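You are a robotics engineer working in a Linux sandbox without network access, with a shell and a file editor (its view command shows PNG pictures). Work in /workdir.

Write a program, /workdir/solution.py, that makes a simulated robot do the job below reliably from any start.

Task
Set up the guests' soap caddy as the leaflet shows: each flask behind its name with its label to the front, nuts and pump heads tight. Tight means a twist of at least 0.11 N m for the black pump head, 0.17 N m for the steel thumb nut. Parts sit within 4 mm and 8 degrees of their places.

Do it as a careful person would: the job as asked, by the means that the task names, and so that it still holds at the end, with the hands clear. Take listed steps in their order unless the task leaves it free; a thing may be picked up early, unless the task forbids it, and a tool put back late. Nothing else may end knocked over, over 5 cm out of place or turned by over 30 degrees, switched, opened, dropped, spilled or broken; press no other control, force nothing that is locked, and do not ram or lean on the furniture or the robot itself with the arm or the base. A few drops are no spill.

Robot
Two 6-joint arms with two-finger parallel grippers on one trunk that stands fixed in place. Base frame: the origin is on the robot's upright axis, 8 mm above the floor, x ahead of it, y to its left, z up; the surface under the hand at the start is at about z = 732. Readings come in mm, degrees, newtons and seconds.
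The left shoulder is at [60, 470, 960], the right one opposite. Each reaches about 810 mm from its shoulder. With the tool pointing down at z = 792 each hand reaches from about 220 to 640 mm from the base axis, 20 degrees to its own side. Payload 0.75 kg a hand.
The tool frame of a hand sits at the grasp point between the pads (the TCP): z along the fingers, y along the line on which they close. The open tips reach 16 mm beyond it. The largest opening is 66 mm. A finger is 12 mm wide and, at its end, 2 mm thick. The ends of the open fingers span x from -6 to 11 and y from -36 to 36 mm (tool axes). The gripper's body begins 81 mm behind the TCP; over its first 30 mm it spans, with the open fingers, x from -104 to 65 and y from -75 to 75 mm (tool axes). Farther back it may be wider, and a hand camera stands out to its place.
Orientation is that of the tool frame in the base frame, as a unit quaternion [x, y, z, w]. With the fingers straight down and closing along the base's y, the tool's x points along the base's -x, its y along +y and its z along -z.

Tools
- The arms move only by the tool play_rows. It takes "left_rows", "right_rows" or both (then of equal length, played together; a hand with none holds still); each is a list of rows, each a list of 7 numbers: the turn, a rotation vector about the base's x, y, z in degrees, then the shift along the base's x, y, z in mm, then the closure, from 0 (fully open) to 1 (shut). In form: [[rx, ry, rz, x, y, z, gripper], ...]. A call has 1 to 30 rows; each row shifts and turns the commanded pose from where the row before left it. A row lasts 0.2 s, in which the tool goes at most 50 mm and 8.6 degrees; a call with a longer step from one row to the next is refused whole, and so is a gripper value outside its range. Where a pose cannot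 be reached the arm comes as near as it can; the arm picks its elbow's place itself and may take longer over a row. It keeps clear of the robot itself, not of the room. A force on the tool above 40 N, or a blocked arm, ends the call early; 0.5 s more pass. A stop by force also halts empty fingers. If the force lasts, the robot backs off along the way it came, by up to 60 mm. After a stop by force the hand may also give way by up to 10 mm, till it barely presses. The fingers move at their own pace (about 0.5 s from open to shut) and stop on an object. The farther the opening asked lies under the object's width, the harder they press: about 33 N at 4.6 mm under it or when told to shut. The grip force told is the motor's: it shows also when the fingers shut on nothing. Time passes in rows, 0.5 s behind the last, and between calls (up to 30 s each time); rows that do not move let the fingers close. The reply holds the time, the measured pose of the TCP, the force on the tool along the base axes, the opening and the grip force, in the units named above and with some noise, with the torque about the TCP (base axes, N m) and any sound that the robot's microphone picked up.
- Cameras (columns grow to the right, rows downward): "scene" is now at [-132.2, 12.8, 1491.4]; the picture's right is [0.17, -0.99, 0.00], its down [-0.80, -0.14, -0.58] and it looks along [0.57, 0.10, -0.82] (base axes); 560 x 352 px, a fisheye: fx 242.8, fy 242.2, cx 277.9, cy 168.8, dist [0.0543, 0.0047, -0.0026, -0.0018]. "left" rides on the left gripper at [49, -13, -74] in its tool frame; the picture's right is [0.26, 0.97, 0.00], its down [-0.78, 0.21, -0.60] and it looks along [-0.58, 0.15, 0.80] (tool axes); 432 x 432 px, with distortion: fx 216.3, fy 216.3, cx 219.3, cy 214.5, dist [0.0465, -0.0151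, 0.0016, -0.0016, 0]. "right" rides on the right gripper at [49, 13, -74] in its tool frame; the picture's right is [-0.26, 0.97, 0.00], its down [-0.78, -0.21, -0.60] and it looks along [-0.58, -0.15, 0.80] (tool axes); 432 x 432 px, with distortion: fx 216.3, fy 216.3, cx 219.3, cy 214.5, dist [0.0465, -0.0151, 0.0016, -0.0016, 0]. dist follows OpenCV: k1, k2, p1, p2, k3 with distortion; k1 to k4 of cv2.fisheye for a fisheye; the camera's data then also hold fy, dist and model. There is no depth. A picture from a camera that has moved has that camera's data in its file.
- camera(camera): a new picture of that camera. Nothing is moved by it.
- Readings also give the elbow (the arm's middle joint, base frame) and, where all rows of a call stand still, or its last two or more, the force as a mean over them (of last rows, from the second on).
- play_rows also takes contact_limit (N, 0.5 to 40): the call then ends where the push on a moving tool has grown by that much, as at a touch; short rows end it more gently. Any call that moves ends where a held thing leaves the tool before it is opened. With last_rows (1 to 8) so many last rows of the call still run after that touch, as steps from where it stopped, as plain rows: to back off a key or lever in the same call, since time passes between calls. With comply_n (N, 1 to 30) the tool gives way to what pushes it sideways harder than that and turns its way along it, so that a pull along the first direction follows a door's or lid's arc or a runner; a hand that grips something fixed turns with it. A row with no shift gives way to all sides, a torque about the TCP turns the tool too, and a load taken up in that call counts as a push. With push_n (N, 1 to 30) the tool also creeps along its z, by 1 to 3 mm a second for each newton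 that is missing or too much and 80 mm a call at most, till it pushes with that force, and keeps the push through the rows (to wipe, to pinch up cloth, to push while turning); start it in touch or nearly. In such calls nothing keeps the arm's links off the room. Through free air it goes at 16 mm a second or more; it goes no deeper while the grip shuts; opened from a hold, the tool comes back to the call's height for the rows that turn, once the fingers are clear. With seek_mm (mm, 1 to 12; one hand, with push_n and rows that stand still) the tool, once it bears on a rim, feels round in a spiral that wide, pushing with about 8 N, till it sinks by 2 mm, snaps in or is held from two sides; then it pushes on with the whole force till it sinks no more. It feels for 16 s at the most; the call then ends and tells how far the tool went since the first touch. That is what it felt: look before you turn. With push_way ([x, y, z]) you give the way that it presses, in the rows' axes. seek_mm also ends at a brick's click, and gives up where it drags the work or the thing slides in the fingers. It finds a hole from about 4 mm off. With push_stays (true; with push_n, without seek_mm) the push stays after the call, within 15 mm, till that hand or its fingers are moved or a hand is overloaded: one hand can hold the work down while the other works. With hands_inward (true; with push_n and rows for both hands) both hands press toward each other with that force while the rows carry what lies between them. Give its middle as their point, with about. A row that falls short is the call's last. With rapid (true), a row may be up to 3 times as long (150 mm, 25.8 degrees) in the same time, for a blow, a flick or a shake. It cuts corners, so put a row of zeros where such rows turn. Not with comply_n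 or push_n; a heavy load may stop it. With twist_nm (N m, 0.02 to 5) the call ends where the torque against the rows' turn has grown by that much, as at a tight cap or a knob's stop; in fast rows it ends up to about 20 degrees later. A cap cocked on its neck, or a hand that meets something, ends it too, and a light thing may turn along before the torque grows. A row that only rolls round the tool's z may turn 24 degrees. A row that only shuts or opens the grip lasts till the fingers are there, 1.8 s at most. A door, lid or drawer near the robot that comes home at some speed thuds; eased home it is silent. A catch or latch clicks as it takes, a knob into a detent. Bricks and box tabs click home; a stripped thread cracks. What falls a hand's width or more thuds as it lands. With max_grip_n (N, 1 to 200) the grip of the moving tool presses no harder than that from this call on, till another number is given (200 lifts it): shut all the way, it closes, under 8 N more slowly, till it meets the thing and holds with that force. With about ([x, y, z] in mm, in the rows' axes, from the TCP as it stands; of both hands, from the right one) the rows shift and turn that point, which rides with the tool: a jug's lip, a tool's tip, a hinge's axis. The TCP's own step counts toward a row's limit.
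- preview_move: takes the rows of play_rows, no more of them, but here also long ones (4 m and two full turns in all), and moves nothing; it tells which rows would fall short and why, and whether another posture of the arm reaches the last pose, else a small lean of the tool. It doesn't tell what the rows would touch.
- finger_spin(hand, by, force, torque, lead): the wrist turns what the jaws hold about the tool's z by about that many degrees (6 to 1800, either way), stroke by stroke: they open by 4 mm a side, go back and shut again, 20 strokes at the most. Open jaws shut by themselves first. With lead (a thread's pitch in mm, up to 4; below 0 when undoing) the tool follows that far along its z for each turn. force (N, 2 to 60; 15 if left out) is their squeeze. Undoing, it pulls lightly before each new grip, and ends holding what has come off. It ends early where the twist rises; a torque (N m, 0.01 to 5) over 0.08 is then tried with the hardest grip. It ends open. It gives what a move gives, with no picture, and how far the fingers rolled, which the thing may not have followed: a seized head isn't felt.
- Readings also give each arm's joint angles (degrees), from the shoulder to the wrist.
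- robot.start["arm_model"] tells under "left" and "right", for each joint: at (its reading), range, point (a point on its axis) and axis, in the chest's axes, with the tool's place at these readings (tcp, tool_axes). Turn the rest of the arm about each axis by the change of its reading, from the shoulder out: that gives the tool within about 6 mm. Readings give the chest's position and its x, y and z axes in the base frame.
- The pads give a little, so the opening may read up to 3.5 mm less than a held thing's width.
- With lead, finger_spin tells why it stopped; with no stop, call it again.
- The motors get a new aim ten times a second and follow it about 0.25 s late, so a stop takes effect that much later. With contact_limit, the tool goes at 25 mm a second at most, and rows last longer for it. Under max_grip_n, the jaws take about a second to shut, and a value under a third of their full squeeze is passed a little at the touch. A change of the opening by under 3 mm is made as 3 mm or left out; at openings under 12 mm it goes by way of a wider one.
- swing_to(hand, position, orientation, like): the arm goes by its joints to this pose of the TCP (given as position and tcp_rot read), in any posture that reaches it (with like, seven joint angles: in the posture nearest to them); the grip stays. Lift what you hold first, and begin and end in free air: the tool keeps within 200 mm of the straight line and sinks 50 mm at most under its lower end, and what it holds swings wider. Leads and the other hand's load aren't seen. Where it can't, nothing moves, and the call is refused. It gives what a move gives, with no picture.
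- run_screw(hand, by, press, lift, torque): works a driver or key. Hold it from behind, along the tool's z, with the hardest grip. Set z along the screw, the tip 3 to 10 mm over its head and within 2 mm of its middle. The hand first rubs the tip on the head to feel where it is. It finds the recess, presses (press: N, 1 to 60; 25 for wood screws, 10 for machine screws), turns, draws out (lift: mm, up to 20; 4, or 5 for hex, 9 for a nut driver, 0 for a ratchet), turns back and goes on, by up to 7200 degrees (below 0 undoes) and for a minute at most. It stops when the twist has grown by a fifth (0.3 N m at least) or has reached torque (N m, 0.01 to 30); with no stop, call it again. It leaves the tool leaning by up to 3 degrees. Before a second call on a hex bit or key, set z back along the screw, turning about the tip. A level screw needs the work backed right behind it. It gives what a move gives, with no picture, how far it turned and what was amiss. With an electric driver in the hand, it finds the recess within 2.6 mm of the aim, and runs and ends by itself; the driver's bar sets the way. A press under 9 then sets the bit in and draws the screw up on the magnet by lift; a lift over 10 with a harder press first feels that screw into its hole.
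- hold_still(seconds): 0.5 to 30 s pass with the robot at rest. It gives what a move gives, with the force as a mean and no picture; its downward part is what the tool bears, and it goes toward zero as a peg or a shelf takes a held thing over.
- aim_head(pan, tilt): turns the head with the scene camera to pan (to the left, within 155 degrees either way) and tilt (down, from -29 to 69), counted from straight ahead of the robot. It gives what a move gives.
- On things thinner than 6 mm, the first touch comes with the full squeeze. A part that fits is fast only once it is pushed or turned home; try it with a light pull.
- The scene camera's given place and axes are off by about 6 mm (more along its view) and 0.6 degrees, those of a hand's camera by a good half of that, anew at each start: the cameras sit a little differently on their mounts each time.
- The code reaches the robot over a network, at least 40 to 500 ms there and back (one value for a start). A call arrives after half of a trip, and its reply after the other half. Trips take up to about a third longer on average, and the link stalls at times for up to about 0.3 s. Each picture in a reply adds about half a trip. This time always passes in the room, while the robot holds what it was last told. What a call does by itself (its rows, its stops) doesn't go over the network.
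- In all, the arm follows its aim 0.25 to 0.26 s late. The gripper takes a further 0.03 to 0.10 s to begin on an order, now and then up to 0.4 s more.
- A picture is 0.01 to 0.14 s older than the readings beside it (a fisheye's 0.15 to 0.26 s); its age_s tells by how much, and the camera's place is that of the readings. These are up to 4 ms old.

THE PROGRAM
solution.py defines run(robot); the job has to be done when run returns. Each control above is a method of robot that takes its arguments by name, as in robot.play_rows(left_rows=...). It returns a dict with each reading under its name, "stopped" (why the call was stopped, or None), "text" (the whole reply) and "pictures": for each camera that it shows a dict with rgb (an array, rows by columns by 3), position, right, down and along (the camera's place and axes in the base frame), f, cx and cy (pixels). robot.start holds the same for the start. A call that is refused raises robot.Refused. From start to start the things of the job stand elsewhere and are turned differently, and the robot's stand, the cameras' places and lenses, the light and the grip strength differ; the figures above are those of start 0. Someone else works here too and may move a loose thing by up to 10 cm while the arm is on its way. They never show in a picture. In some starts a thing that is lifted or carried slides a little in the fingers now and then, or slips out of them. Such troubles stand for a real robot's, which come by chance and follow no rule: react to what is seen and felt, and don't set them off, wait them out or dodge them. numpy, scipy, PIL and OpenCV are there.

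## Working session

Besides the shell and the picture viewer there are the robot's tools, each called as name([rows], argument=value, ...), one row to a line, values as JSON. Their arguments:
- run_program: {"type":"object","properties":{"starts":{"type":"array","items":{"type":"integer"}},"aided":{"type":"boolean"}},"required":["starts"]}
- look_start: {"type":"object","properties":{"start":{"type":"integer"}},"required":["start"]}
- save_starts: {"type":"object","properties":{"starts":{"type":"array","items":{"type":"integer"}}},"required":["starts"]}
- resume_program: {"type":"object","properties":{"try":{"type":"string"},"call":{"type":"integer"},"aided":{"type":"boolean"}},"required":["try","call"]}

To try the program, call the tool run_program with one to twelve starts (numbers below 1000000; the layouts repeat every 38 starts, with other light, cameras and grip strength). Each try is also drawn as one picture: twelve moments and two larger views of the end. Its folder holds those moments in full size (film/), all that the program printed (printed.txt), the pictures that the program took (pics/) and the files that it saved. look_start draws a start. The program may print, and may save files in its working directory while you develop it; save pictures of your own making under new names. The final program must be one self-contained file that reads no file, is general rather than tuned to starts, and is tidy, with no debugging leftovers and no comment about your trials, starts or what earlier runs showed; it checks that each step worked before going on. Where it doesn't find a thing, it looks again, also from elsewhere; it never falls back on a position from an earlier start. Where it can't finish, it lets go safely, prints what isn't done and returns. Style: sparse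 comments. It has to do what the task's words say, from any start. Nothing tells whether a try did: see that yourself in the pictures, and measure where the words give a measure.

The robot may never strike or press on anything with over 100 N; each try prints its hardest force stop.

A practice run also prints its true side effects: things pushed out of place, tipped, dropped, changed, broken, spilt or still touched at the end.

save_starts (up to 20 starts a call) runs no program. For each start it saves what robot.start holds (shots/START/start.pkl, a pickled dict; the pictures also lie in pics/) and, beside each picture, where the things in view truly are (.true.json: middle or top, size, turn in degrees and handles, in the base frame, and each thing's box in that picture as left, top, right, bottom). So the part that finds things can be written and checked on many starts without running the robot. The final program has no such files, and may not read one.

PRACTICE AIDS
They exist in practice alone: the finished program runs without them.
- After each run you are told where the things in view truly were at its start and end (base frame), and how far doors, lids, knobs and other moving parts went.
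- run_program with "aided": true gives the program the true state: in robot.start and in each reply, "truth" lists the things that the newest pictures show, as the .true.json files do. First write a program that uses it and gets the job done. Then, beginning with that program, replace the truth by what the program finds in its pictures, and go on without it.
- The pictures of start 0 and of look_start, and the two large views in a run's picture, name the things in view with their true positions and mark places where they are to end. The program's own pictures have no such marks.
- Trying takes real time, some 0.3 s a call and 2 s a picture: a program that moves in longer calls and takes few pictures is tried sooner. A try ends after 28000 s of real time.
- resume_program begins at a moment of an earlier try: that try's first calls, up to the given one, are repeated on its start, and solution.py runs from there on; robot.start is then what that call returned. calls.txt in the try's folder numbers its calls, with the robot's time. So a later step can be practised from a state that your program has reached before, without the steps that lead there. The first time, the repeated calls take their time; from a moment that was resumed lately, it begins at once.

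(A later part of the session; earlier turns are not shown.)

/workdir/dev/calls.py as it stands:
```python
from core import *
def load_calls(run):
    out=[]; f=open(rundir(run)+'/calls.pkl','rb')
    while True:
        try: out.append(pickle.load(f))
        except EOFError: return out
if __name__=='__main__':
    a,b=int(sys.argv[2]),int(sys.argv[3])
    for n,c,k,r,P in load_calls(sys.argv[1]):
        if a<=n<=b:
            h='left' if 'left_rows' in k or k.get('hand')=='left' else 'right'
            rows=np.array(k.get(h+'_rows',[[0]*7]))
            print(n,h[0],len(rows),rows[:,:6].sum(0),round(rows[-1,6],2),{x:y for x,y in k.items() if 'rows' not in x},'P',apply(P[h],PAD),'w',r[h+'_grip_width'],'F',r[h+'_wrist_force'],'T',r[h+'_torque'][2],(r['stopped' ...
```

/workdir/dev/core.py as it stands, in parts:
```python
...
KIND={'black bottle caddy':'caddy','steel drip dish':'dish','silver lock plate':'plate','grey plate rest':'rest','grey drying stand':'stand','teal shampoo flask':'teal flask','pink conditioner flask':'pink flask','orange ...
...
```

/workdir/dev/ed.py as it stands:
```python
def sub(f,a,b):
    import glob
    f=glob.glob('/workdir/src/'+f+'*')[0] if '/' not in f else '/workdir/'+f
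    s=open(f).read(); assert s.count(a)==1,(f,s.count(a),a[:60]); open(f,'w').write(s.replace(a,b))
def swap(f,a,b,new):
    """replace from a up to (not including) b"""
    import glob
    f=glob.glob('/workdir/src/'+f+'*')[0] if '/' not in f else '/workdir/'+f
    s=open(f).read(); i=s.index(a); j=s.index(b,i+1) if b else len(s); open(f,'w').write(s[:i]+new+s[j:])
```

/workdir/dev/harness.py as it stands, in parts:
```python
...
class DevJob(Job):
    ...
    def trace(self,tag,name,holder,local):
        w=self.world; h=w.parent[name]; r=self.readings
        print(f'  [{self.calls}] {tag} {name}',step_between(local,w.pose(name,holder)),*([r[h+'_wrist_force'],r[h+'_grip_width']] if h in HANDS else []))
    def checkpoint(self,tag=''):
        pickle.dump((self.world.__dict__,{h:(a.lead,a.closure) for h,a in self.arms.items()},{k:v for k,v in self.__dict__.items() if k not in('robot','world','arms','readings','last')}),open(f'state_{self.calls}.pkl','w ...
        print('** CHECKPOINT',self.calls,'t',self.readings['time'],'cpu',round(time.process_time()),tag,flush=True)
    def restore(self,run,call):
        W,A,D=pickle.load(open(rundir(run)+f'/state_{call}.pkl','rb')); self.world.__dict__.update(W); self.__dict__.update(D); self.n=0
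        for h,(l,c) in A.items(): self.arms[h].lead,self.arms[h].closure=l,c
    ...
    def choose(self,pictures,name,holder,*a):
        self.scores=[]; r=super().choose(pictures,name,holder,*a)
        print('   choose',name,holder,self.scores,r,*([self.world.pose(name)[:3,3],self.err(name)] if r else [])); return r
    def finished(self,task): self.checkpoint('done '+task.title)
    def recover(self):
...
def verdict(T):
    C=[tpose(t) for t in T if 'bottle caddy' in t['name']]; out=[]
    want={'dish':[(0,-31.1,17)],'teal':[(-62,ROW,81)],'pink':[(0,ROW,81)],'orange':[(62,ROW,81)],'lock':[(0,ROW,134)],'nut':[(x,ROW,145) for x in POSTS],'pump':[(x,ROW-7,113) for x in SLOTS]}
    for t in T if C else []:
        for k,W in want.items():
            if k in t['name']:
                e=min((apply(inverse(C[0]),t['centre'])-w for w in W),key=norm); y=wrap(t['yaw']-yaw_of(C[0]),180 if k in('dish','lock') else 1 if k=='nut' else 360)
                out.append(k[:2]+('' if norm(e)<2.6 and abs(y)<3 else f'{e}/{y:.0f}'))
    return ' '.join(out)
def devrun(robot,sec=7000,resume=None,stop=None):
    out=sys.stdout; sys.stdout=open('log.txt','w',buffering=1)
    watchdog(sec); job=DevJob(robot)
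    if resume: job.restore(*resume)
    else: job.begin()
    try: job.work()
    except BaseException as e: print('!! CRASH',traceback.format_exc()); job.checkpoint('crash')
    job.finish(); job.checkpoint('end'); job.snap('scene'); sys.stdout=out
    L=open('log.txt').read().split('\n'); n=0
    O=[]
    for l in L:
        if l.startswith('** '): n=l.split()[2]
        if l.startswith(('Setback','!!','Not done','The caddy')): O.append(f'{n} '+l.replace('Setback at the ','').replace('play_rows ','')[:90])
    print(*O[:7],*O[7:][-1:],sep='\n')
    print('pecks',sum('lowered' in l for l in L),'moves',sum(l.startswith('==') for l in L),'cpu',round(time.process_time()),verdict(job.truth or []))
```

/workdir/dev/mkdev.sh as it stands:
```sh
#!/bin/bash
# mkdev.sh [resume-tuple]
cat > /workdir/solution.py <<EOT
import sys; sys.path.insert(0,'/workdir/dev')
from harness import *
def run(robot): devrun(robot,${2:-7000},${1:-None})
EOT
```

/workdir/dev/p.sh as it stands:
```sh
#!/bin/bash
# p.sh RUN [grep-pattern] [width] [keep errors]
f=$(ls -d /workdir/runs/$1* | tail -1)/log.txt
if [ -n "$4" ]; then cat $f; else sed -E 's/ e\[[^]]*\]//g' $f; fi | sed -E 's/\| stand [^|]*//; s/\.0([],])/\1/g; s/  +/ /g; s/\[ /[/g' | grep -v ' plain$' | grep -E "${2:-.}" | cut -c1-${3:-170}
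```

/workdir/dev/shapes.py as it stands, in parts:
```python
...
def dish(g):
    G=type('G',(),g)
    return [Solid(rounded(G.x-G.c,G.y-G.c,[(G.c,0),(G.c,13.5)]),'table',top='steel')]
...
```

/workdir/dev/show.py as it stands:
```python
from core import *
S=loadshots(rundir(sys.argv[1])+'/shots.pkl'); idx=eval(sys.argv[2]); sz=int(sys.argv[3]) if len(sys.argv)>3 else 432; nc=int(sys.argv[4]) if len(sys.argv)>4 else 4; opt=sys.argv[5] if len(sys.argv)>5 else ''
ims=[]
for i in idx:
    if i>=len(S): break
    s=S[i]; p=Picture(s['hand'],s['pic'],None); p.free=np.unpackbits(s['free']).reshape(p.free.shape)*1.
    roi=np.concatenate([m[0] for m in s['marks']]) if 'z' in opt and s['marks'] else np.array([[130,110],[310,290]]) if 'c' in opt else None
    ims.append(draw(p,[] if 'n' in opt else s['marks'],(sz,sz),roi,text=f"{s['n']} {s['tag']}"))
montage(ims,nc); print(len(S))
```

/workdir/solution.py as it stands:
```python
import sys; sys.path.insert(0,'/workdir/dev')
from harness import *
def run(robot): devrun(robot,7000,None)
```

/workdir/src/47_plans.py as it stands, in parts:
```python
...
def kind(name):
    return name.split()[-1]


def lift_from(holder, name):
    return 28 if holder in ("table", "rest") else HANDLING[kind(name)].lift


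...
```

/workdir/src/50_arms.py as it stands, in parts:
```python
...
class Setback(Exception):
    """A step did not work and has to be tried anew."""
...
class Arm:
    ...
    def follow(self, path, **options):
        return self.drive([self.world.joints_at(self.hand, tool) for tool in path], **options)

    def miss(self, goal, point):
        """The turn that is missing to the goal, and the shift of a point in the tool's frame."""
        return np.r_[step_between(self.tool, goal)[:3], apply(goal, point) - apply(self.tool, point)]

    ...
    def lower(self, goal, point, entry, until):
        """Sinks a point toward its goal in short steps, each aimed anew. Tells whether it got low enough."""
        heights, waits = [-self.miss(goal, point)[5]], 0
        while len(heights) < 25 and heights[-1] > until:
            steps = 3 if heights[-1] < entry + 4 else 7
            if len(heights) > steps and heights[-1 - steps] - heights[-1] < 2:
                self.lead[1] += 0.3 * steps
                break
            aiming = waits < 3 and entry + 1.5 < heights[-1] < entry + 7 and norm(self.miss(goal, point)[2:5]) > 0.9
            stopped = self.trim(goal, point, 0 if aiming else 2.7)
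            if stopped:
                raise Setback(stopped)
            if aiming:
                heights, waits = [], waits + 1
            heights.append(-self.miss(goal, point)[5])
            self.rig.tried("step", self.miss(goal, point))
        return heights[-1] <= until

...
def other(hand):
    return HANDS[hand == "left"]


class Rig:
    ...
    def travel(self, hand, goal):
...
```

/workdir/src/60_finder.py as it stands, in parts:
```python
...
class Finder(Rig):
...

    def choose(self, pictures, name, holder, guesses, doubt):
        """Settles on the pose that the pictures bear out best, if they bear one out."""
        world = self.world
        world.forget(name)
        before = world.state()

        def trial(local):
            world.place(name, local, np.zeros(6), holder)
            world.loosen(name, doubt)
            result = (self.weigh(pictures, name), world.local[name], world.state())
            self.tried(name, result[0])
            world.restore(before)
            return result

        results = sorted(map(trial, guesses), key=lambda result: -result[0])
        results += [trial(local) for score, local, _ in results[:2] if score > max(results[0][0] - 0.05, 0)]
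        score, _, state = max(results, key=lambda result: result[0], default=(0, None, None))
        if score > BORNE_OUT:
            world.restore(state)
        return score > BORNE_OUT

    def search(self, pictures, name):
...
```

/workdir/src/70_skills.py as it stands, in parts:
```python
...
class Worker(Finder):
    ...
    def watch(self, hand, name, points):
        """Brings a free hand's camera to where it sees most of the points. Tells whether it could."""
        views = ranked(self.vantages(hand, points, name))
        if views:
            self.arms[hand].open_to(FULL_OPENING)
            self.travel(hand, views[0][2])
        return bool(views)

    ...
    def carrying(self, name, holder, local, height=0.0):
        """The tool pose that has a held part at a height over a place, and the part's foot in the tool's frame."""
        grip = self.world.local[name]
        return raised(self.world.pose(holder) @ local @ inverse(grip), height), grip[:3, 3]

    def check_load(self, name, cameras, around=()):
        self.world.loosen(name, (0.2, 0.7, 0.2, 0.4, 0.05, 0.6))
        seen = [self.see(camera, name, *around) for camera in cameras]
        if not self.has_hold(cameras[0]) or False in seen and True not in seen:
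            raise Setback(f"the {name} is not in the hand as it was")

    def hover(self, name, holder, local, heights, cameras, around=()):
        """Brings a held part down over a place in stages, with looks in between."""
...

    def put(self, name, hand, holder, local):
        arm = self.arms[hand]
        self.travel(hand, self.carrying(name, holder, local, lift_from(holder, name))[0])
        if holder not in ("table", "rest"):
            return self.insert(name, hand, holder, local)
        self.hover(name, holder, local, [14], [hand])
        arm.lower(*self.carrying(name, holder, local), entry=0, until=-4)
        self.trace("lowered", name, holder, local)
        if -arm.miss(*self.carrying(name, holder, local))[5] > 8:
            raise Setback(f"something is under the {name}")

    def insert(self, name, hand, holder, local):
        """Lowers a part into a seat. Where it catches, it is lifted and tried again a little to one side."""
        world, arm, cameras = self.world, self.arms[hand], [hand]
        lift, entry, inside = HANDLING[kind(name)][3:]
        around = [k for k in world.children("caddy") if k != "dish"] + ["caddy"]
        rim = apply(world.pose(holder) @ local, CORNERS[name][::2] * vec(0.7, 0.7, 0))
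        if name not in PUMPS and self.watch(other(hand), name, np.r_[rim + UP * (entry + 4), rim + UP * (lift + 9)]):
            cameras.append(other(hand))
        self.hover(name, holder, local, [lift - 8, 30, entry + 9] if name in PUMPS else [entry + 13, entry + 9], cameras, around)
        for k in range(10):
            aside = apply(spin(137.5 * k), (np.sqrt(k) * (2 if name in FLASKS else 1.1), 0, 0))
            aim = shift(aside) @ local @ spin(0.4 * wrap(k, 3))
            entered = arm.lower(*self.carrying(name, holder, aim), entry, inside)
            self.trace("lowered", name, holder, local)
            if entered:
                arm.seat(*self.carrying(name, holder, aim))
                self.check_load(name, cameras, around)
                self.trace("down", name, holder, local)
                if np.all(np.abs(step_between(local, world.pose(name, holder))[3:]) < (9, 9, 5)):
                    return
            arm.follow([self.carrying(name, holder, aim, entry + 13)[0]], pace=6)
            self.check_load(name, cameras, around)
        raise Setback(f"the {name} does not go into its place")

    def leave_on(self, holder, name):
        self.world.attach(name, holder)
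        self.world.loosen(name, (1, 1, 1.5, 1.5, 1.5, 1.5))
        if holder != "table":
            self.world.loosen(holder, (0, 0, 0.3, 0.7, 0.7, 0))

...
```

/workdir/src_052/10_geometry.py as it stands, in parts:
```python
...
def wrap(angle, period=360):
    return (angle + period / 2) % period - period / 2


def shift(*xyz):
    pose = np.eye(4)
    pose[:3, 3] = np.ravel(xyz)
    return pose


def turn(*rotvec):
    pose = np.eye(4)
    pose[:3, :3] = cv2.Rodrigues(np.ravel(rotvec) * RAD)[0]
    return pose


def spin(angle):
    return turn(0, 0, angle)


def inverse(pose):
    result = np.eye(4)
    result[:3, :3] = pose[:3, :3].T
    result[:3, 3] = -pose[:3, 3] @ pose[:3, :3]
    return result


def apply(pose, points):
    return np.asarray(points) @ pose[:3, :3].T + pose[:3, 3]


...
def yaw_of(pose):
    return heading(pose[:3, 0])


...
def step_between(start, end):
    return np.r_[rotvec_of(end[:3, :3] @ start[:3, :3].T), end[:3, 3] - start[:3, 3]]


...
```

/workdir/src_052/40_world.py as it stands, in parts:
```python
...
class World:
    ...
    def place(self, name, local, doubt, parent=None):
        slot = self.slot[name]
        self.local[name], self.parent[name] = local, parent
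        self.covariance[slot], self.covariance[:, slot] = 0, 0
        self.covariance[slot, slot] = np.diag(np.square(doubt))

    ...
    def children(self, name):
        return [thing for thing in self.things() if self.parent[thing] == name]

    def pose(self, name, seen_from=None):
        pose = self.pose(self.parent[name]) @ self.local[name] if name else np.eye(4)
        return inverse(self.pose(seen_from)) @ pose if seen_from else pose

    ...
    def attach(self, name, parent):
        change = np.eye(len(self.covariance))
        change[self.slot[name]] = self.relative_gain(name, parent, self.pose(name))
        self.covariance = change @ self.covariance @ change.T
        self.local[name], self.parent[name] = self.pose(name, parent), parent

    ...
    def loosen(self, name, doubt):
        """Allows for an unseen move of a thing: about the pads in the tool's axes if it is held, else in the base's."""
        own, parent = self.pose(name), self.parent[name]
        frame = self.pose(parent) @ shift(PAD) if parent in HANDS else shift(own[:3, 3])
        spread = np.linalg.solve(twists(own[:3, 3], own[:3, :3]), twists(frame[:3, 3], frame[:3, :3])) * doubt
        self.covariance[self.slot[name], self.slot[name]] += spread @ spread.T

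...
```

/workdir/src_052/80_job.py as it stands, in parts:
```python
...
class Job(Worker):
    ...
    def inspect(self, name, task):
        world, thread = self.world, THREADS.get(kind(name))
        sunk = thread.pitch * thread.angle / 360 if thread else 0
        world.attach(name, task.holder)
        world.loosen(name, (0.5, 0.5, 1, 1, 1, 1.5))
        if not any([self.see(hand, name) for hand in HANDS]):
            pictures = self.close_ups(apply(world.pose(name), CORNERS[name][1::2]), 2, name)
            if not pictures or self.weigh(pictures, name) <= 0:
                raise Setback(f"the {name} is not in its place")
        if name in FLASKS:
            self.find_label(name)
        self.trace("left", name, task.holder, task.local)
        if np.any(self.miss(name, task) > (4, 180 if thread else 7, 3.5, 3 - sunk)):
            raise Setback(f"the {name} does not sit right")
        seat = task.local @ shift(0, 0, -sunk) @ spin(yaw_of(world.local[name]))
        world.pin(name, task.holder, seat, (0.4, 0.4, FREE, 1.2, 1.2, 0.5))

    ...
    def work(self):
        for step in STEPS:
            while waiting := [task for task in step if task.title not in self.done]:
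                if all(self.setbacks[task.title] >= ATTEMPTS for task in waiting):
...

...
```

```bash
cd /workdir/dev; cat > e3.py <<'E'
from ed import *
sub('50','''            if len(heights) > steps and heights[-1 - steps] - heights[-1] < 2:
                self.lead[1] += 0.3 * steps
                break
''','''            if self.pressure > 13 or len(heights) > steps and heights[-1 - steps] - heights[-1] < 2:
                self.lead[1] += 0.3 * (1 if self.pressure > 13 else steps)
                break
''')
swap('70','    def put(self','    def leave_on','''    def put(self, name, hand, holder, local):
        world, arm, cameras = self.world, self.arms[hand], [hand]
        self.travel(hand, self.carrying(name, holder, local, lift_from(holder, name))[0])
        if holder in ("table", "rest"):
            self.hover(name, holder, local, [14], cameras)
            arm.lower(*self.carrying(name, holder, local), entry=0, until=-4)
            self.trace("lowered", name, holder, local)
            if -arm.miss(*self.carrying(name, holder, local))[5] > 8:
                raise Setback(f"something is under the {name}")
            return
        lift, entry = HANDLING[kind(name)][3:5]
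        rim = apply(world.pose(holder) @ local, CORNERS[name][::2] * vec(0.7, 0.7, 0))
        if name not in PUMPS and self.watch(other(hand), name, np.r_[rim + UP * (entry + 4), rim + UP * (lift + 9)]):
            cameras.append(other(hand))
        around = [k for k in world.children("caddy") if k != "dish"] + ["caddy"]
        (self.nest if name == "dish" else self.insert)(name, holder, local, cameras, around)

    def nest(self, name, holder, local, cameras, around):
        """Dips one corner of the dish into its recess and slides it home against the rim."""
        world, arm = self.world, self.arms[cameras[0]]
        shoulder = apply(inverse(world.pose(holder) @ local), SHOULDER[arm.hand])
        corner = -np.sign(vec(shoulder[0], world.pose(arm.hand, name)[1, 3], 0))

        def tipped(offset, height):
            return local @ shift(offset * corner + height * UP) @ turn(-10 * corner[1], 3 * corner[0], 0)

        self.hover(name, holder, tipped(-4.5, 5), [20, 15], cameras, around)
        arm.lower(*self.carrying(name, holder, tipped(-4.5, 5)), entry=6, until=1)
        self.trace("lowered", name, holder, local)
        for offset, height in ((0, 3.5), (4, 2.5)):
            arm.follow([self.carrying(name, holder, tipped(offset, height))[0]], pace=6, touching=True)
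            self.trace("down", name, holder, local)

    def insert(self, name, holder, local, cameras, around):
        """Lowers a part into a seat. Where it catches, it is lifted and tried again a little to one side."""
        world, arm = self.world, self.arms[cameras[0]]
        lift, entry, inside = HANDLING[kind(name)][3:]
        self.hover(name, holder, local, [lift - 8, 30, entry + 9] if name in PUMPS else [entry + 13, entry + 9], cameras, around)
        for k in range(10):
            aside = apply(spin(137.5 * k), (np.sqrt(k) * (2 if name in FLASKS else 1.1), 0, 0))
            aim = shift(aside) @ local @ spin(0.4 * wrap(k, 3))
            entered = arm.lower(*self.carrying(name, holder, aim), entry, inside)
            self.trace("lowered", name, holder, local)
            if entered:
                arm.seat(*self.carrying(name, holder, aim))
                self.check_load(name, cameras, around)
                self.trace("down", name, holder, local)
                if np.all(np.abs(step_between(local, world.pose(name, holder))[3:]) < (9, 9, 5)):
                    return
            arm.follow([self.carrying(name, holder, aim, entry + 13)[0]], pace=6)
            self.check_load(name, cameras, around)
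        raise Setback(f"the {name} does not go into its place")

''')
sub('80','''        world.attach(name, task.holder)
        world.loosen(name, (0.5, 0.5, 1, 1, 1, 1.5))
''','''        yaw = yaw_of(world.pose(name, task.holder))
        seat = task.local @ shift(0, 0, -sunk) @ spin(yaw if thread else 90 * round(yaw / 90))
        world.place(name, seat, (1, 0.8, 2, 1.5, 1.5, 1.5), task.holder)
''')
sub('80','''        seat = task.local @ shift(0, 0, -sunk) @ spin(yaw_of(world.local[name]))
''','')
sub('70','''            self.world.loosen(holder, (0, 0, 0.3, 0.7, 0.7, 0))''','''            self.world.loosen(holder, vec(0, 0, 0.3, 0.7, 0.7, 0) * (3 if name == "dish" else 1))''')
sub('60','''    def choose(self, pictures, name, holder, guesses, doubt):''','''    def choose(self, pictures, name, holder, guesses, doubt):''')
sub('60','''        if score > BORNE_OUT:
            world.restore(state)
        return score > BORNE_OUT
''','''        # The rim of the empty recess looks much like the dish.
        found = score > BORNE_OUT * (2 if (name, holder) == ("dish", "caddy") else 1)
        if found:
            world.restore(state)
        return found
''')
sub('dev/harness.py',"""    def finished(self,task): self.checkpoint('done '+task.title)""","""    stop=None
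    def finished(self,task):
        self.checkpoint('done '+task.title)
        if DevJob.stop and len(self.done)>=DevJob.stop: raise StopIteration""")
sub('dev/harness.py',"""    try: job.work()
""","""    DevJob.stop=stop
    try: job.work()
    except StopIteration: pass
""")
sub('dev/harness.py',"""        if l.startswith(('Setback','!!','Not done','The caddy')):""","""        if l.startswith(('Setback','!!')+(() if stop else ('Not done','The caddy'))):""")
sub('dev/harness.py',"""verdict(job.truth or []))""","""verdict([t for t in job.truth or [] if not stop or 'bottle caddy' in t['name'] or any(KIND.get(t['name'],'?') in k for k in job.done.values())]))""")
sub('dev/harness.py',"""norm(e)<2.6 and abs(y)<3""","""norm(e)<3 and abs(e[2])<1.6 and abs(y)<5""")
sub('dev/mkdev.sh','${1:-None})','${1:-None},${3:-None})')
E
python3 e3.py; ./mkdev.sh None 7000 1; cat ../solution.py; cat par.sh; python3 -c "
from t_det import DIRS; print(sorted(DIRS))"
```

```text
import sys; sys.path.insert(0,'/workdir/dev')
from harness import *
def run(robot): devrun(robot,7000,None,1)
#!/bin/bash
# par.sh script "expr-of-starts" args
s=$1; L=$2; shift; shift
timeout 560 python3 /workdir/dev/$s "($L)[0::2]" "$@" > /workdir/dev/o1.txt 2>&1 &
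timeout 560 python3 /workdir/dev/$s "($L)[1::2]" "$@" > /workdir/dev/o2.txt 2>&1
wait; cat /workdir/dev/o1.txt /workdir/dev/o2.txt
[380, 381, 382, 383, 384, 385, 386, 387, 388, 389, 390, 391, 394, 395, 397, 399, 406, 407, 408, 411, 412, 413, 415, 417]
```

run_program(starts=[391,392,393,394,396,398], aided=true)

```text
start 391: the program ran to its end; ended at 324 s after 162 calls; force stops 0; side effects: none; picture: runs/053_start391/film.png
truly, at the start (base frame, mm): black bottle caddy middle [457.0, 102.0, 816.0], turned -65.0 degrees; steel drip dish middle [234.0, 435.0, 750.0], turned -61.0 degrees; teal shampoo flask middle [456.0, 366.0, 814.0], turned 16.0 degrees; pink conditioner flask middle [356.0, 396.0, 814.0], turned -13.0 degrees; orange shower gel flask middle [395.0, 294.0, 814.0], turned 2.0 degrees; silver lock plate middle [252.0, 153.0, 760.0], turned -101.0 degrees; steel thumb nut middle [383.0, -77.0, 751.0], turned 22.0 degrees; steel thumb nut middle [309.0, -112.0, 751.0], turned -121.0 degrees; black pump head middle [480.0, -107.0, 832.0], turned -81.0 degrees; black pump head middle [490.0, -168.0, 832.0], turned -81.0 degrees; black pump head middle [500.0, -230.0, 832.0], turned -81.0 degrees; grey drying stand middle [497.0, -167.0, 800.0], turned -81.0 degrees; grey plate rest middle [252.0, 153.0, 750.0], turned -101.0 degrees
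truly, at the end (base frame, mm): black bottle caddy middle [457.0, 102.0, 816.0], turned -65.0 degrees; steel drip dish middle [234.0, 435.0, 750.0], turned -61.0 degrees; teal shampoo flask middle [456.0, 366.0, 814.0], turned 16.0 degrees; pink conditioner flask middle [356.0, 396.0, 814.0], turned -13.0 degrees; orange shower gel flask middle [395.0, 294.0, 814.0], turned 2.0 degrees; silver lock plate middle [252.0, 153.0, 760.0], turned -101.0 degrees; steel thumb nut middle [383.0, -77.0, 751.0], turned 22.0 degrees; steel thumb nut middle [309.0, -112.0, 751.0], turned -121.0 degrees; black pump head middle [480.0, -107.0, 832.0], turned -81.0 degrees; black pump head middle [490.0, -168.0, 832.0], turned -81.0 degrees; black pump head middle [500.0, -230.0, 832.0], turned -81.0 degrees; grey plate rest middle [252.0, 153.0, 750.0], turned -101.0 degrees
32 drip dish: no grip takes the dish to its place
57 drip dish: no grip takes the dish to its place
82 drip dish: no grip takes the dish to its place
107 drip dish: no grip takes the dish to its place
132 drip dish: no grip takes the dish to its place
157 drip dish: no grip takes the dish to its place
pecks 0 moves 0 cpu 95

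start 392: the program ran to its end; ended at 577 s after 254 calls; force stops 0; side effects: none; picture: runs/053_start392/film.png
truly, at the start (base frame, mm): black bottle caddy middle [481.0, -55.0, 814.0], turned -87.0 degrees; steel drip dish middle [353.0, 164.0, 748.0], turned 14.0 degrees; teal shampoo flask middle [443.0, 256.0, 812.0], turned -71.0 degrees; pink conditioner flask middle [419.0, 353.0, 812.0], turned 83.0 degrees; orange shower gel flask middle [490.0, 171.0, 812.0], turned -85.0 degrees; silver lock plate middle [296.0, -131.0, 758.0], turned -70.0 degrees; steel thumb nut middle [459.0, -258.0, 749.0], turned -80.0 degrees; steel thumb nut middle [398.0, -349.0, 749.0], turned -68.0 degrees; black pump head middle [548.0, -266.0, 830.0], turned -92.0 degrees; black pump head middle [546.0, -328.0, 830.0], turned -92.0 degrees; black pump head middle [545.0, -390.0, 830.0], turned -92.0 degrees; grey plate rest middle [296.0, -131.0, 748.0], turned -70.0 degrees; grey drying stand middle [554.0, -328.0, 798.0], turned -92.0 degrees
truly, at the end (base frame, mm): black bottle caddy middle [481.0, -55.0, 814.0], turned -87.0 degrees; steel drip dish middle [449.0, -56.0, 758.0], turned -87.0 degrees; teal shampoo flask middle [443.0, 256.0, 812.0], turned -71.0 degrees; pink conditioner flask middle [419.0, 353.0, 812.0], turned 83.0 degrees; orange shower gel flask middle [490.0, 171.0, 812.0], turned -85.0 degrees; silver lock plate middle [296.0, -131.0, 758.0], turned -70.0 degrees; steel thumb nut middle [459.0, -258.0, 749.0], turned -80.0 degrees; steel thumb nut middle [398.0, -349.0, 749.0], turned -68.0 degrees; black pump head middle [548.0, -266.0, 830.0], turned -92.0 degrees; black pump head middle [546.0, -328.0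, 830.0], turned -92.0 degrees; black pump head middle [545.0, -390.0, 830.0], turned -92.0 degrees; grey drying stand middle [554.0, -328.0, 798.0], turned -92.0 degrees; grey plate rest middle [296.0, -131.0, 748.0], turned -70.0 degrees
32 drip dish: the left hand cannot reach so far
89 drip dish: the left hand cannot reach so far
127 drip dish: the dish does not sit right
pecks 4 moves 5 cpu 94 di

start 393: the program ran to its end; ended at 262 s after 149 calls; force stops 0; side effects: none; picture: runs/053_start393/film.png
truly, at the start (base frame, mm): black bottle caddy middle [399.0, 27.0, 812.0], turned -78.0 degrees; steel drip dish middle [256.0, 316.0, 746.0], turned 53.0 degrees; teal shampoo flask middle [496.0, 320.0, 810.0], turned -84.0 degrees; pink conditioner flask middle [378.0, 357.0, 810.0], turned -107.0 degrees; orange shower gel flask middle [488.0, 243.0, 810.0], turned -109.0 degrees; silver lock plate middle [217.0, 39.0, 756.0], turned -89.0 degrees; steel thumb nut middle [388.0, -282.0, 747.0], turned 7.0 degrees; steel thumb nut middle [297.0, -264.0, 747.0], turned -62.0 degrees; black pump head middle [533.0, -207.0, 828.0], turned -115.0 degrees; black pump head middle [507.0, -263.0, 828.0], turned -115.0 degrees; black pump head middle [480.0, -320.0, 828.0], turned -115.0 degrees; grey drying stand middle [513.0, -266.0, 796.0], turned -115.0 degrees; grey plate rest middle [217.0, 39.0, 746.0], turned -89.0 degrees
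truly, at the end (base frame, mm): black bottle caddy middle [399.0, 27.0, 812.0], turned -78.0 degrees; steel drip dish middle [369.0, 19.0, 756.0], turned -79.0 degrees; teal shampoo flask middle [496.0, 320.0, 810.0], turned -84.0 degrees; pink conditioner flask middle [378.0, 357.0, 810.0], turned -107.0 degrees; orange shower gel flask middle [488.0, 243.0, 810.0], turned -109.0 degrees; silver lock plate middle [217.0, 39.0, 756.0], turned -89.0 degrees; steel thumb nut middle [388.0, -282.0, 747.0], turned 7.0 degrees; steel thumb nut middle [297.0, -264.0, 747.0], turned -62.0 degrees; black pump head middle [533.0, -207.0, 828.0], turned -115.0 degrees; black pump head middle [507.0, -263.0, 828.0], turned -115.0 degrees; black pump head middle [480.0, -320.0, 828.0], turned -115.0 degrees; grey drying stand middle [513.0, -266.0, 796.0], turned -115.0 degrees
32 drip dish: the dish does not sit right
pecks 2 moves 2 cpu 77 di

start 394: the program ran to its end; ended at 461 s after 233 calls; force stops 0; side effects: none; picture: runs/053_start394/film.png
truly, at the start (base frame, mm): black bottle caddy middle [460.0, 52.0, 812.0], turned -90.0 degrees; steel drip dish middle [347.0, 418.0, 746.0], turned -82.0 degrees; teal shampoo flask middle [453.0, 357.0, 810.0], turned -128.0 degrees; pink conditioner flask middle [481.0, 457.0, 810.0], turned 37.0 degrees; orange shower gel flask middle [536.0, 279.0, 810.0], turned -69.0 degrees; silver lock plate middle [306.0, 151.0, 756.0], turned -78.0 degrees; steel thumb nut middle [355.0, -88.0, 746.0], turned -80.0 degrees; steel thumb nut middle [384.0, -241.0, 746.0], turned -113.0 degrees; black pump head middle [577.0, -166.0, 828.0], turned -102.0 degrees; black pump head middle [564.0,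 -227.0, 828.0], turned -102.0 degrees; black pump head middle [550.0, -287.0, 828.0], turned -102.0 degrees; grey plate rest middle [306.0, 151.0, 746.0], turned -78.0 degrees; grey drying stand middle [571.0, -228.0, 796.0], turned -102.0 degrees
truly, at the end (base frame, mm): black bottle caddy middle [460.0, 52.0, 812.0], turned -90.0 degrees; steel drip dish middle [316.0, 173.0, 766.0], turned 159.0 degrees; teal shampoo flask middle [453.0, 357.0, 810.0], turned -128.0 degrees; pink conditioner flask middle [481.0, 457.0, 810.0], turned 37.0 degrees; orange shower gel flask middle [536.0, 279.0, 810.0], turned -69.0 degrees; silver lock plate middle [307.0, 151.0, 756.0], turned -78.0 degrees; steel thumb nut middle [355.0, -88.0, 746.0], turned -80.0 degrees; steel thumb nut middle [384.0, -241.0, 746.0], turned -113.0 degrees; black pump head middle [577.0, -166.0, 828.0], turned -102.0 degrees; black pump head middle [564.0, -227.0, 828.0], turned -102.0 degrees; black pump head middle [550.0, -287.0, 828.0], turned -102.0 degrees; grey plate rest middle [307.0, 151.0, 746.0], turned -78.0 degrees
32 drip dish: the left hand cannot reach so far
61 !! [69] stopped in row 30 (left hand): the held thing left the tool; the commanded pose is
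61 drip dish: stopped in row 30 (left hand): the held thing left the tool; the commanded pose
98 drip dish: the left hand cannot reach so far
159 drip dish: the left hand cannot reach so far
201 drip dish: the left hand cannot reach so far
207 !! [225] stopped in row 5 (left hand): the held thing left the tool; the commanded pose is
207 drip dish: stopped in row 5 (left hand): the held thing left the tool; the commanded pose 
pecks 2 moves 4 cpu 100

start 396: the program ran to its end; ended at 161 s after 80 calls; force stops 0; side effects: none; picture: runs/053_start396/film.png
truly, at the start (base frame, mm): black bottle caddy middle [401.0, -36.0, 803.0], turned -87.0 degrees; steel drip dish middle [283.0, 353.0, 737.0], turned 129.0 degrees; teal shampoo flask middle [447.0, 277.0, 801.0], turned -98.0 degrees; pink conditioner flask middle [431.0, 378.0, 801.0], turned -92.0 degrees; orange shower gel flask middle [519.0, 58.0, 801.0], turned 81.0 degrees; silver lock plate middle [264.0, -2.0, 747.0], turned -87.0 degrees; steel thumb nut middle [248.0, -212.0, 738.0], turned -5.0 degrees; steel thumb nut middle [396.0, -349.0, 738.0], turned -142.0 degrees; black pump head middle [536.0, -202.0, 819.0], turned -89.0 degrees; black pump head middle [537.0, -264.0, 819.0], turned -89.0 degrees; black pump head middle [538.0, -326.0, 819.0], turned -89.0 degrees; grey plate rest middle [264.0, -2.0, 737.0], turned -87.0 degrees; grey drying stand middle [544.0, -264.0, 787.0], turned -89.0 degrees
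truly, at the end (base frame, mm): black bottle caddy middle [401.0, -36.0, 803.0], turned -87.0 degrees; steel drip dish middle [371.0, -39.0, 747.0], turned -87.0 degrees; teal shampoo flask middle [447.0, 277.0, 801.0], turned -98.0 degrees; pink conditioner flask middle [431.0, 378.0, 801.0], turned -92.0 degrees; orange shower gel flask middle [519.0, 58.0, 801.0], turned 81.0 degrees; silver lock plate middle [264.0, -2.0, 747.0], turned -87.0 degrees; steel thumb nut middle [248.0, -212.0, 738.0], turned -5.0 degrees; steel thumb nut middle [396.0, -349.0, 738.0], turned -142.0 degrees; black pump head middle [536.0, -202.0, 819.0], turned -89.0 degrees; black pump head middle [537.0, -264.0, 819.0], turned -89.0 degrees; black pump head middle [538.0, -326.0, 819.0], turned -89.0 degrees; grey drying stand middle [544.0, -264.0, 787.0], turned -89.0 degrees

pecks 1 moves 1 cpu 72 di

start 398: the program ran to its end; ended at 237 s after 109 calls; force stops 0; side effects: none; picture: runs/053_start398/film.png
truly, at the start (base frame, mm): black bottle caddy middle [509.0, 11.0, 821.0], turned -81.0 degrees; steel drip dish middle [476.0, 426.0, 755.0], turned -103.0 degrees; teal shampoo flask middle [534.0, 330.0, 819.0], turned -128.0 degrees; pink conditioner flask middle [560.0, 439.0, 819.0], turned 145.0 degrees; orange shower gel flask middle [584.0, 181.0, 819.0], turned -97.0 degrees; silver lock plate middle [324.0, -25.0, 765.0], turned -122.0 degrees; steel thumb nut middle [461.0, -225.0, 756.0], turned -151.0 degrees; steel thumb nut middle [303.0, -229.0, 756.0], turned -91.0 degrees; black pump head middle [635.0, -236.0, 837.0], turned -106.0 degrees; black pump head middle [617.0, -295.0, 837.0], turned -106.0 degrees; black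 pump head middle [600.0, -355.0, 837.0], turned -106.0 degrees; grey plate rest middle [324.0, -25.0, 755.0], turned -122.0 degrees; grey drying stand middle [624.0, -297.0, 805.0], turned -106.0 degrees
truly, at the end (base frame, mm): black bottle caddy middle [509.0, 11.0, 821.0], turned -81.0 degrees; steel drip dish middle [478.0, 5.0, 765.0], turned 99.0 degrees; teal shampoo flask middle [534.0, 330.0, 819.0], turned -128.0 degrees; pink conditioner flask middle [560.0, 439.0, 819.0], turned 145.0 degrees; orange shower gel flask middle [584.0, 181.0, 819.0], turned -97.0 degrees; silver lock plate middle [324.0, -25.0, 765.0], turned -122.0 degrees; steel thumb nut middle [303.0, -229.0, 756.0], turned -91.0 degrees; black pump head middle [635.0, -236.0, 837.0], turned -106.0 degrees; black pump head middle [617.0, -295.0, 837.0], turned -106.0 degrees; black pump head middle [600.0, -355.0, 837.0], turned -106.0 degrees

pecks 2 moves 2 cpu 72 di
```

```bash
cd /workdir; for s in 392 393 394 396 398; do echo "--$s"; dev/p.sh 053_start$s '(lowered|down|left) (plate|dish)|^== |Setback|choose dish' 130 | grep -v '^#' | head -24; done
```

```text
--392
 choose dish table [0.41, 0.41] True [353.8 163. 737. ] 
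== [32] dish left lean 30 w1.5 to caddy cost 0.6 [0. -31.1 10. ] 0 True
 [57] lowered dish [-10.3 3.4 0.3 -5.3 -4.8 5.8] [-5.9, 7.7, 1.9] 2.2
Setback at the drip dish: the left hand cannot reach so far
 choose dish left [0.23, 0.08, 0.23, 0.01, -0.08, -0.15, -0.19, -0.21, -0.12, 0.24, 0.22] True [437.1 -29.3 790.1] 
== [89] dish left lean 30 w1.5 to caddy cost 4.4 [0. -31.1 10. ] 0 True
Setback at the drip dish: the left hand cannot reach so far
 choose dish left [0.15, 0.14, 0.13, -0.16, -0.12, -0.12, -0.12, -0.16, -0.02, 0.15, 0.15] True [454.2 -62.1 791. ] 
== [127] dish left lean 30 w1.5 to table cost 4.6 [370. 0. 0.] -90 False
 [146] lowered dish [-0.3 -0.2 0.3 1.1 -0.6 -5.2] [1.3, -1.7, 2.2] 2.2
== [150] dish right lean 0 w1.5 to caddy cost 0.0 [0. -31.1 10. ] 0 True
 [174] lowered dish [-11.4 -4.3 -0.3 6.2 -5.3 4.6] [-10.5, -11.3, 0.7] 2.2
 [175] down dish [-9.4 -2.7 0.2 -2.2 1.6 4.1] [1.3, 0.7, 0.6] 2.2
 [176] down dish [-9.8 -2.7 -0.2 -5.5 4.1 3.8] [-1.5, -2.3, 1] 2.2
 [181] left dish [1.2 0.1 -0.5 -2.8 5.6 3.7]
Setback at the drip dish: the dish does not sit right
== [208] dish right lean 0 w1.5 to caddy cost 0.0 [0. -31.1 10. ] 0 True
 [240] lowered dish [-10.1 -3. -0.1 3.6 -4.5 4.4] [3.7, 5.1, 3.1] 2.2
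 [241] down dish [-10.5 -3.5 0.1 1.9 -2.1 4.1] [-11.5, -12, 4.4] 2.2
 [242] down dish [-10.6 -4. 0.2 -0.9 0.9 1.7] [-7.2, -9.9, 4.3] 2.2
 [247] left dish [0.6 -0.3 -0.3 -0.9 -0.9 -0.7]
--393
 choose dish table [0.39, 0.39] True [258. 318.1 734.8] 
== [32] dish left lean 0 w1.5 to caddy cost 0.0 [0. -31.1 10. ] 0 True
 [65] lowered dish [-10.5 3.7 0.1 -7.1 -5. 2.9] [-7.9, 11.9, 0.9] 2.0
 [66] down dish [-10.3 3.5 -0.4 -0.7 -2. 3.5] [-3.2, 1.9, 1] 2.0
 [67] down dish [-10.7 4.3 -0.9 -1. -0.6 3.7] [-16.6, 23.7, 6.3] 2.0
 [72] left dish [-4.1 0.1 -0. 0.6 0.2 0.7]
Setback at the drip dish: the dish does not sit right
== [99] dish left lean 0 w1.5 to caddy cost 0.0 [0. -31.1 10. ] 0 True
 [133] lowered dish [-7.5 -1.4 -0. -4.5 -4.7 3.9] [-4.2, 5, 3] 2.0
 [134] down dish [-10.5 2.9 -1.1 -1.5 -1.5 1.8] [-11.5, 15.4, 4.7] 2.0
 [135] down dish [-10.6 4. -0.5 -1.1 2.4 1. ] [-16.5, 21.1, 8] 2.0
 [140] left dish [1.8 -0. -0.3 0.8 -0.1 0.8]
--394
 choose dish table [0.41, 0.41] True [340.3 415. 735.5] 
== [32] dish left lean 0 w1.5 to caddy cost 0.0 [0. -31.1 10. ] 0 True
 [60] lowered dish [-9.4 2.3 0.1 -4.7 -4.2 5.4] [-7.1, 7.7, 2] 1.9
 [61] down dish [-10.5 3. -0.3 -0.6 -1.5 2.1] [-10.1, 12, 1.5] 1.9
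Setback at the drip dish: the left hand cannot reach so far
 choose dish left [0.18, 0.16, 0.19, -0.08, 0.16, -0.1, -0.11, -0.08, -0.13, 0.22, 0.16] True [409.5 69.8 772.9] 
Setback at the drip dish: stopped in row 30 (left hand): the held thing left the tool; the commanded pose is now the measured one
 choose dish caddy [0.15, 0.15] False
 choose dish table [0.41, 0.41] True [309.9 385.1 738.2] 
== [98] dish left lean 0 w1.5 to caddy cost 0.7 [0. -31.1 10. ] 0 True
 [127] lowered dish [-9.8 2.7 -0.4 -4.1 -4.9 5.7] [-1.4, -0.5, 1.6] 1.9
 [128] down dish [-9.8 2.9 0.1 -0.6 -0.2 5.9] [-10.9, 11.7, 2.3] 1.9
Setback at the drip dish: the left hand cannot reach so far
 choose dish left [0.22, 0.22, 0.22, -0.02, 0.23, -0.15, -0.15, -0.07, -0.18, 0.23, 0.23] True [412.8 58.5 782.3] 
== [159] dish left lean 0 w1.5 to caddy cost 0.1 [0. -31.1 10. ] 0 True
Setback at the drip dish: the left hand cannot reach so far
 choose dish left [0.28, 0.28, 0.28, 0.04, 0.28, -0.08, -0.18, -0.08, -0.11, 0.26, 0.28] True [399.7 81. 789.1] 
== [201] dish left lean 0 w1.5 to caddy cost 0.2 [0. -31.1 10. ] 0 True
Setback at the drip dish: the left hand cannot reach so far
 choose dish left [0.29, 0.29, 0.29, -0.05, 0.29, -0.13, -0.22, -0.11, -0.01, 0.29, 0.29] True [426.8 49.8 793.3] 
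Setback at the drip dish: stopped in row 5 (left hand): the held thing left the tool; the commanded pose is now the measured one
--396
 choose dish table [0.38, 0.38] True [286.6 350.8 726.1] 
== [32] dish left lean -10 w1.5 to caddy cost 0.1 [0. -31.1 10. ] 0 True
 [64] lowered dish [-9.7 2.5 -0.4 -4.6 -4.6 4.5] [-4.6, 4.9, 2.3] 2.1
 [65] down dish [-10.1 3.1 -0.3 -0.4 -0.3 3.5] [-9.5, 11, 2.7] 2.1
 [66] down dish [-10.6 4. -0.4 -0.4 1.3 0.6] [-13.7, 19.7, 6] 2.1
 [71] left dish [2.4 -0.1 -0.2 2.2 -2.3 0.1]
--398
 choose dish table [0.39, 0.39] True [479.4 431.8 742.2] 
== [32] dish left lean -10 w1.5 to table cost 3.1 [450. 480. 0.] 45 False
 [55] lowered dish [-0.2 -0.4 0.1 1.2 0.5 -0.2] [-4.8, 1.6, 15.5] 2.0
== [59] dish left lean 20 w1.5 to caddy cost 0.2 [0. -31.1 10. ] 0 True
 [93] lowered dish [-11. 4.6 0. -5.5 -4.9 2.9] [-8.3, 7.1, 2.3] 2.0
 [94] down dish [-10.3 3.5 0.3 -3.3 1.1 0.6] [-0.5, 1.9, 2.5] 2.0
 [95] down dish [-11. 4.2 0.2 -3. 1.2 -0.5] [-20, 23.2, 6] 2.1
 [100] left dish [3.1 -1.1 -0.2 -1.1 0.5 -0.9]
```

View /workdir/runs/053_start394/film.png

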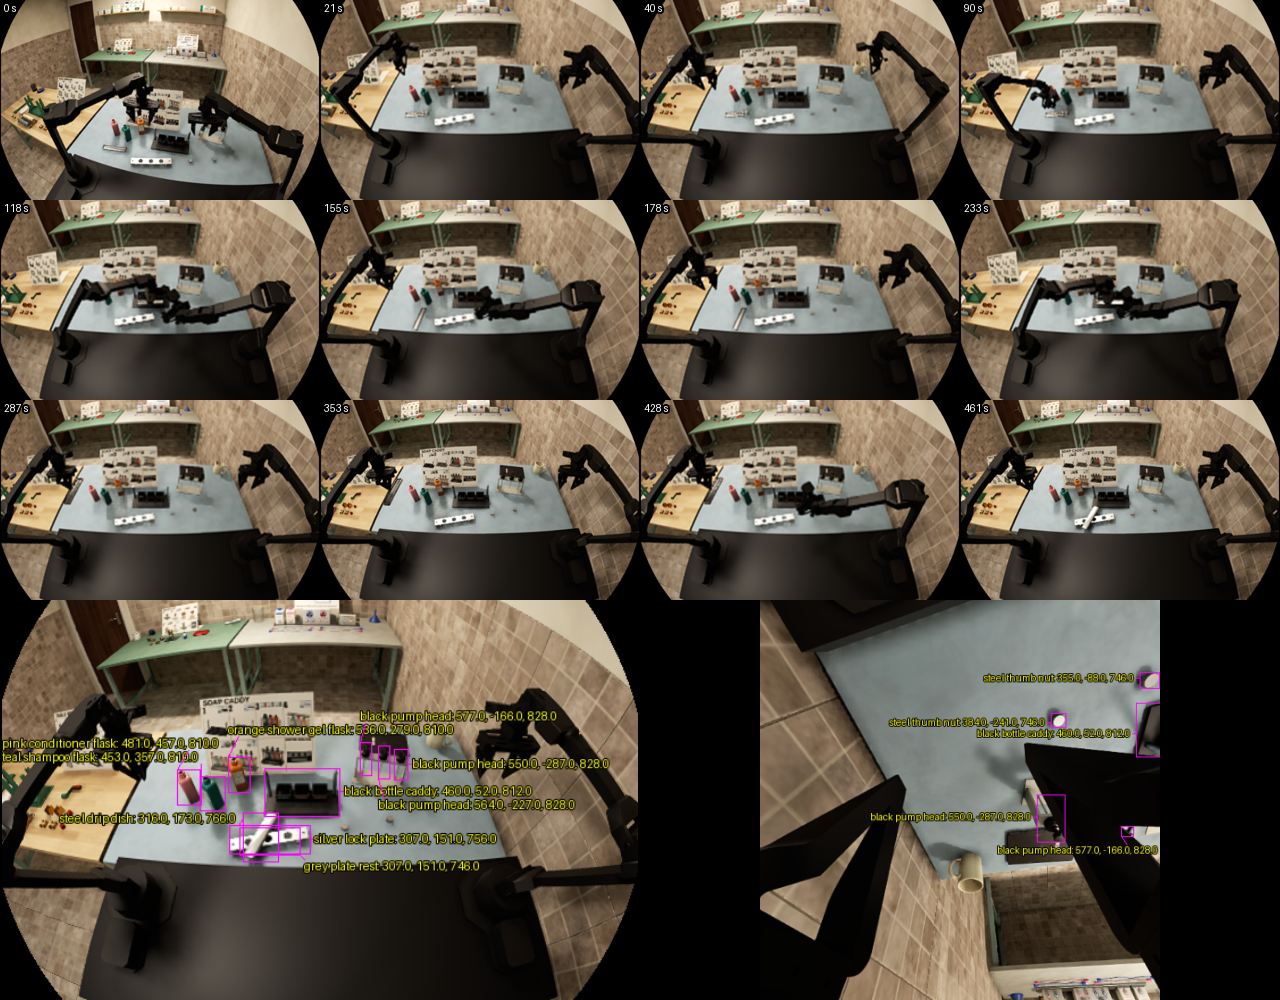

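```bash
cd /workdir; dev/p.sh 053_start392 . 200 e | sed -n '/== \[150\]/,/== \[208\]/p' | head -30; cd dev; python3 calls.py 053_start392 170 178 | cut -c1-160
```

```text
== [150] dish right lean 0 w1.5 to caddy cost 0.0 [0. -31.1 10. ] 0 True
#52 [154] right caddy 0.76/220/1.7 e[-0.1 1.6 0.7 -1.6] | dish 0.81/294/2.0 e[-0. 2.6 -0.7 -5. ]
#53 [155] right caddy 0.76/225/0.5 e[-0.1 1.6 0.7 -1.6] | dish 0.81/294/0.5 e[-0. 2.7 -0.3 -5.1]
#54 [157] right caddy 0.54/170/0.8 e[-0.1 1.5 0.7 -1.6] | dish 0.81/315/1.1 e[-0.2 3. -0.6 -5.1]
#55 [161] right caddy 0.61/190/0.9 e[-0.1 1.5 0.8 -1.6] | dish 0.84/234/2.0 e[0.1 3.1 -0.7 -4.4]
#56 [165] right caddy 0.56/225/2.3 e[-0.1 1.7 0.8 -1.6] | dish 0.82/222/1.3 e[0.3 2.6 -0.8 -3.3]
#57 [166] left caddy 0.54/981/2.7 e[-0.1 1.9 0.8 -1.6] | dish 0.75/304/4.8 e[0.4 2.5 1.1 -2.9]
#58 [168] right caddy 0.36/375/5.0 e[-0.1 1.9 0.8 -1.6] | dish 0.81/222/2.9 e[0.2 1.2 0.5 -2.2]
#59 [169] left caddy 0.54/1106/1.3 e[-0.2 1.9 0.9 -1.6] | dish 0.45/312/4.8 e[0. 0.7 0.6 -3.3]
#60 [171] right caddy 0.28/365/4.3 e[-0.1 1.9 0.9 -1.6] | dish 0.84/198/1.5 e[-0. 0.1 0.4 -2.9]
#61 [172] left caddy 0.55/1077/0.6 e[-0.2 1.9 0.9 -1.6] | dish 0.73/338/2.0 e[0. -2.6 -0.9 -12.9]
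 step [0.2 -2.4 -0.3 -3.5]
 step [0.2 0.7 1.7 0.4]
 [174] lowered dish [-11.4 -4.3 -0.3 6.2 -5.3 4.6] [-10.5, -11.3, 0.7] 2.2
 [175] down dish [-9.4 -2.7 0.2 -2.2 1.6 4.1] [1.3, 0.7, 0.6] 2.2
 [176] down dish [-9.8 -2.7 -0.2 -5.5 4.1 3.8] [-1.5, -2.3, 1] 2.2
#62 [180] left caddy 0.56/1232/0.3 e[-0.3 2. 0.7 -1.6] | dish 0.74/356/4.9 e[-0.5 1.5 -2.4 -2.3]
#63 [181] right caddy 0.75/630/1.4 e[-0.2 2.1 0.6 -1.6] | dish 0.82/188/1.3 e[-0.7 2.5 -2.8 -2.9]
 [181] left dish [1.2 0.1 -0.5 -2.8 5.6 3.7]
Setback at the drip dish: the dish does not sit right
** CHECKPOINT 181 t 422.6 cpu 87 recover
** CHECKPOINT 208 t 487.9 cpu 91 recovered
== [208] dish right lean 0 w1.5 to caddy cost 0.0 [0. -31.1 10. ] 0 True
170 r 3 [-0.1  0.9 -0.4  0.2  0.1 -4.3] 1.0 {} P [433.4 -61.4 787.5] w 2.2 F [-11.5, -11.5, -0.4] T 0.03 
173 r 3 [-0.3 -1.6  0.1  1.9  2.4 -3.1] 1.0 {} P [438.2 -60.3 784.8] w 2.2 F [-2.3, -2.2, 0.6] T 0.02 
174 r 3 [-0.6  0.5  0.2 -2.6 -1.  -2.4] 1.0 {} P [435.4 -61.9 781. ] w 2.2 F [-10.5, -11.3, 0.7] T 0.01 
175 r 4 [ 1.9 -1.8  0.3  5.9  7.4 -0.2] 1.0 {} P [441.  -54.1 780.2] w 2.2 F [1.3, 0.7, 0.6] T -0.01 
176 r 3 [-0.1  0.4 -0.5  3.7  2.2 -0.7] 1.0 {} P [443.6 -50.6 779.9] w 2.2 F [-1.5, -2.3, 1.0] T 0.0 
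177 r 3 [ 0.8 -0.8 -0.   1.2  2.8  7.6] 1.0 {} P [442.6 -51.3 772.9] w 2.2 F [3.1, 4.1, -1.0] T 0.03 
178 r 3 [0. 0. 0. 0. 0. 0.] 0.73 {} P [443.3 -50.2 778.8] w 17.0 F [1.4, 0.4, -0.1] T 0.04 
```

```bash
cd /workdir/dev; python3 show.py 053_start392 "[55,57,58,59,60,61]" 500 3 z
```

```text
87
```

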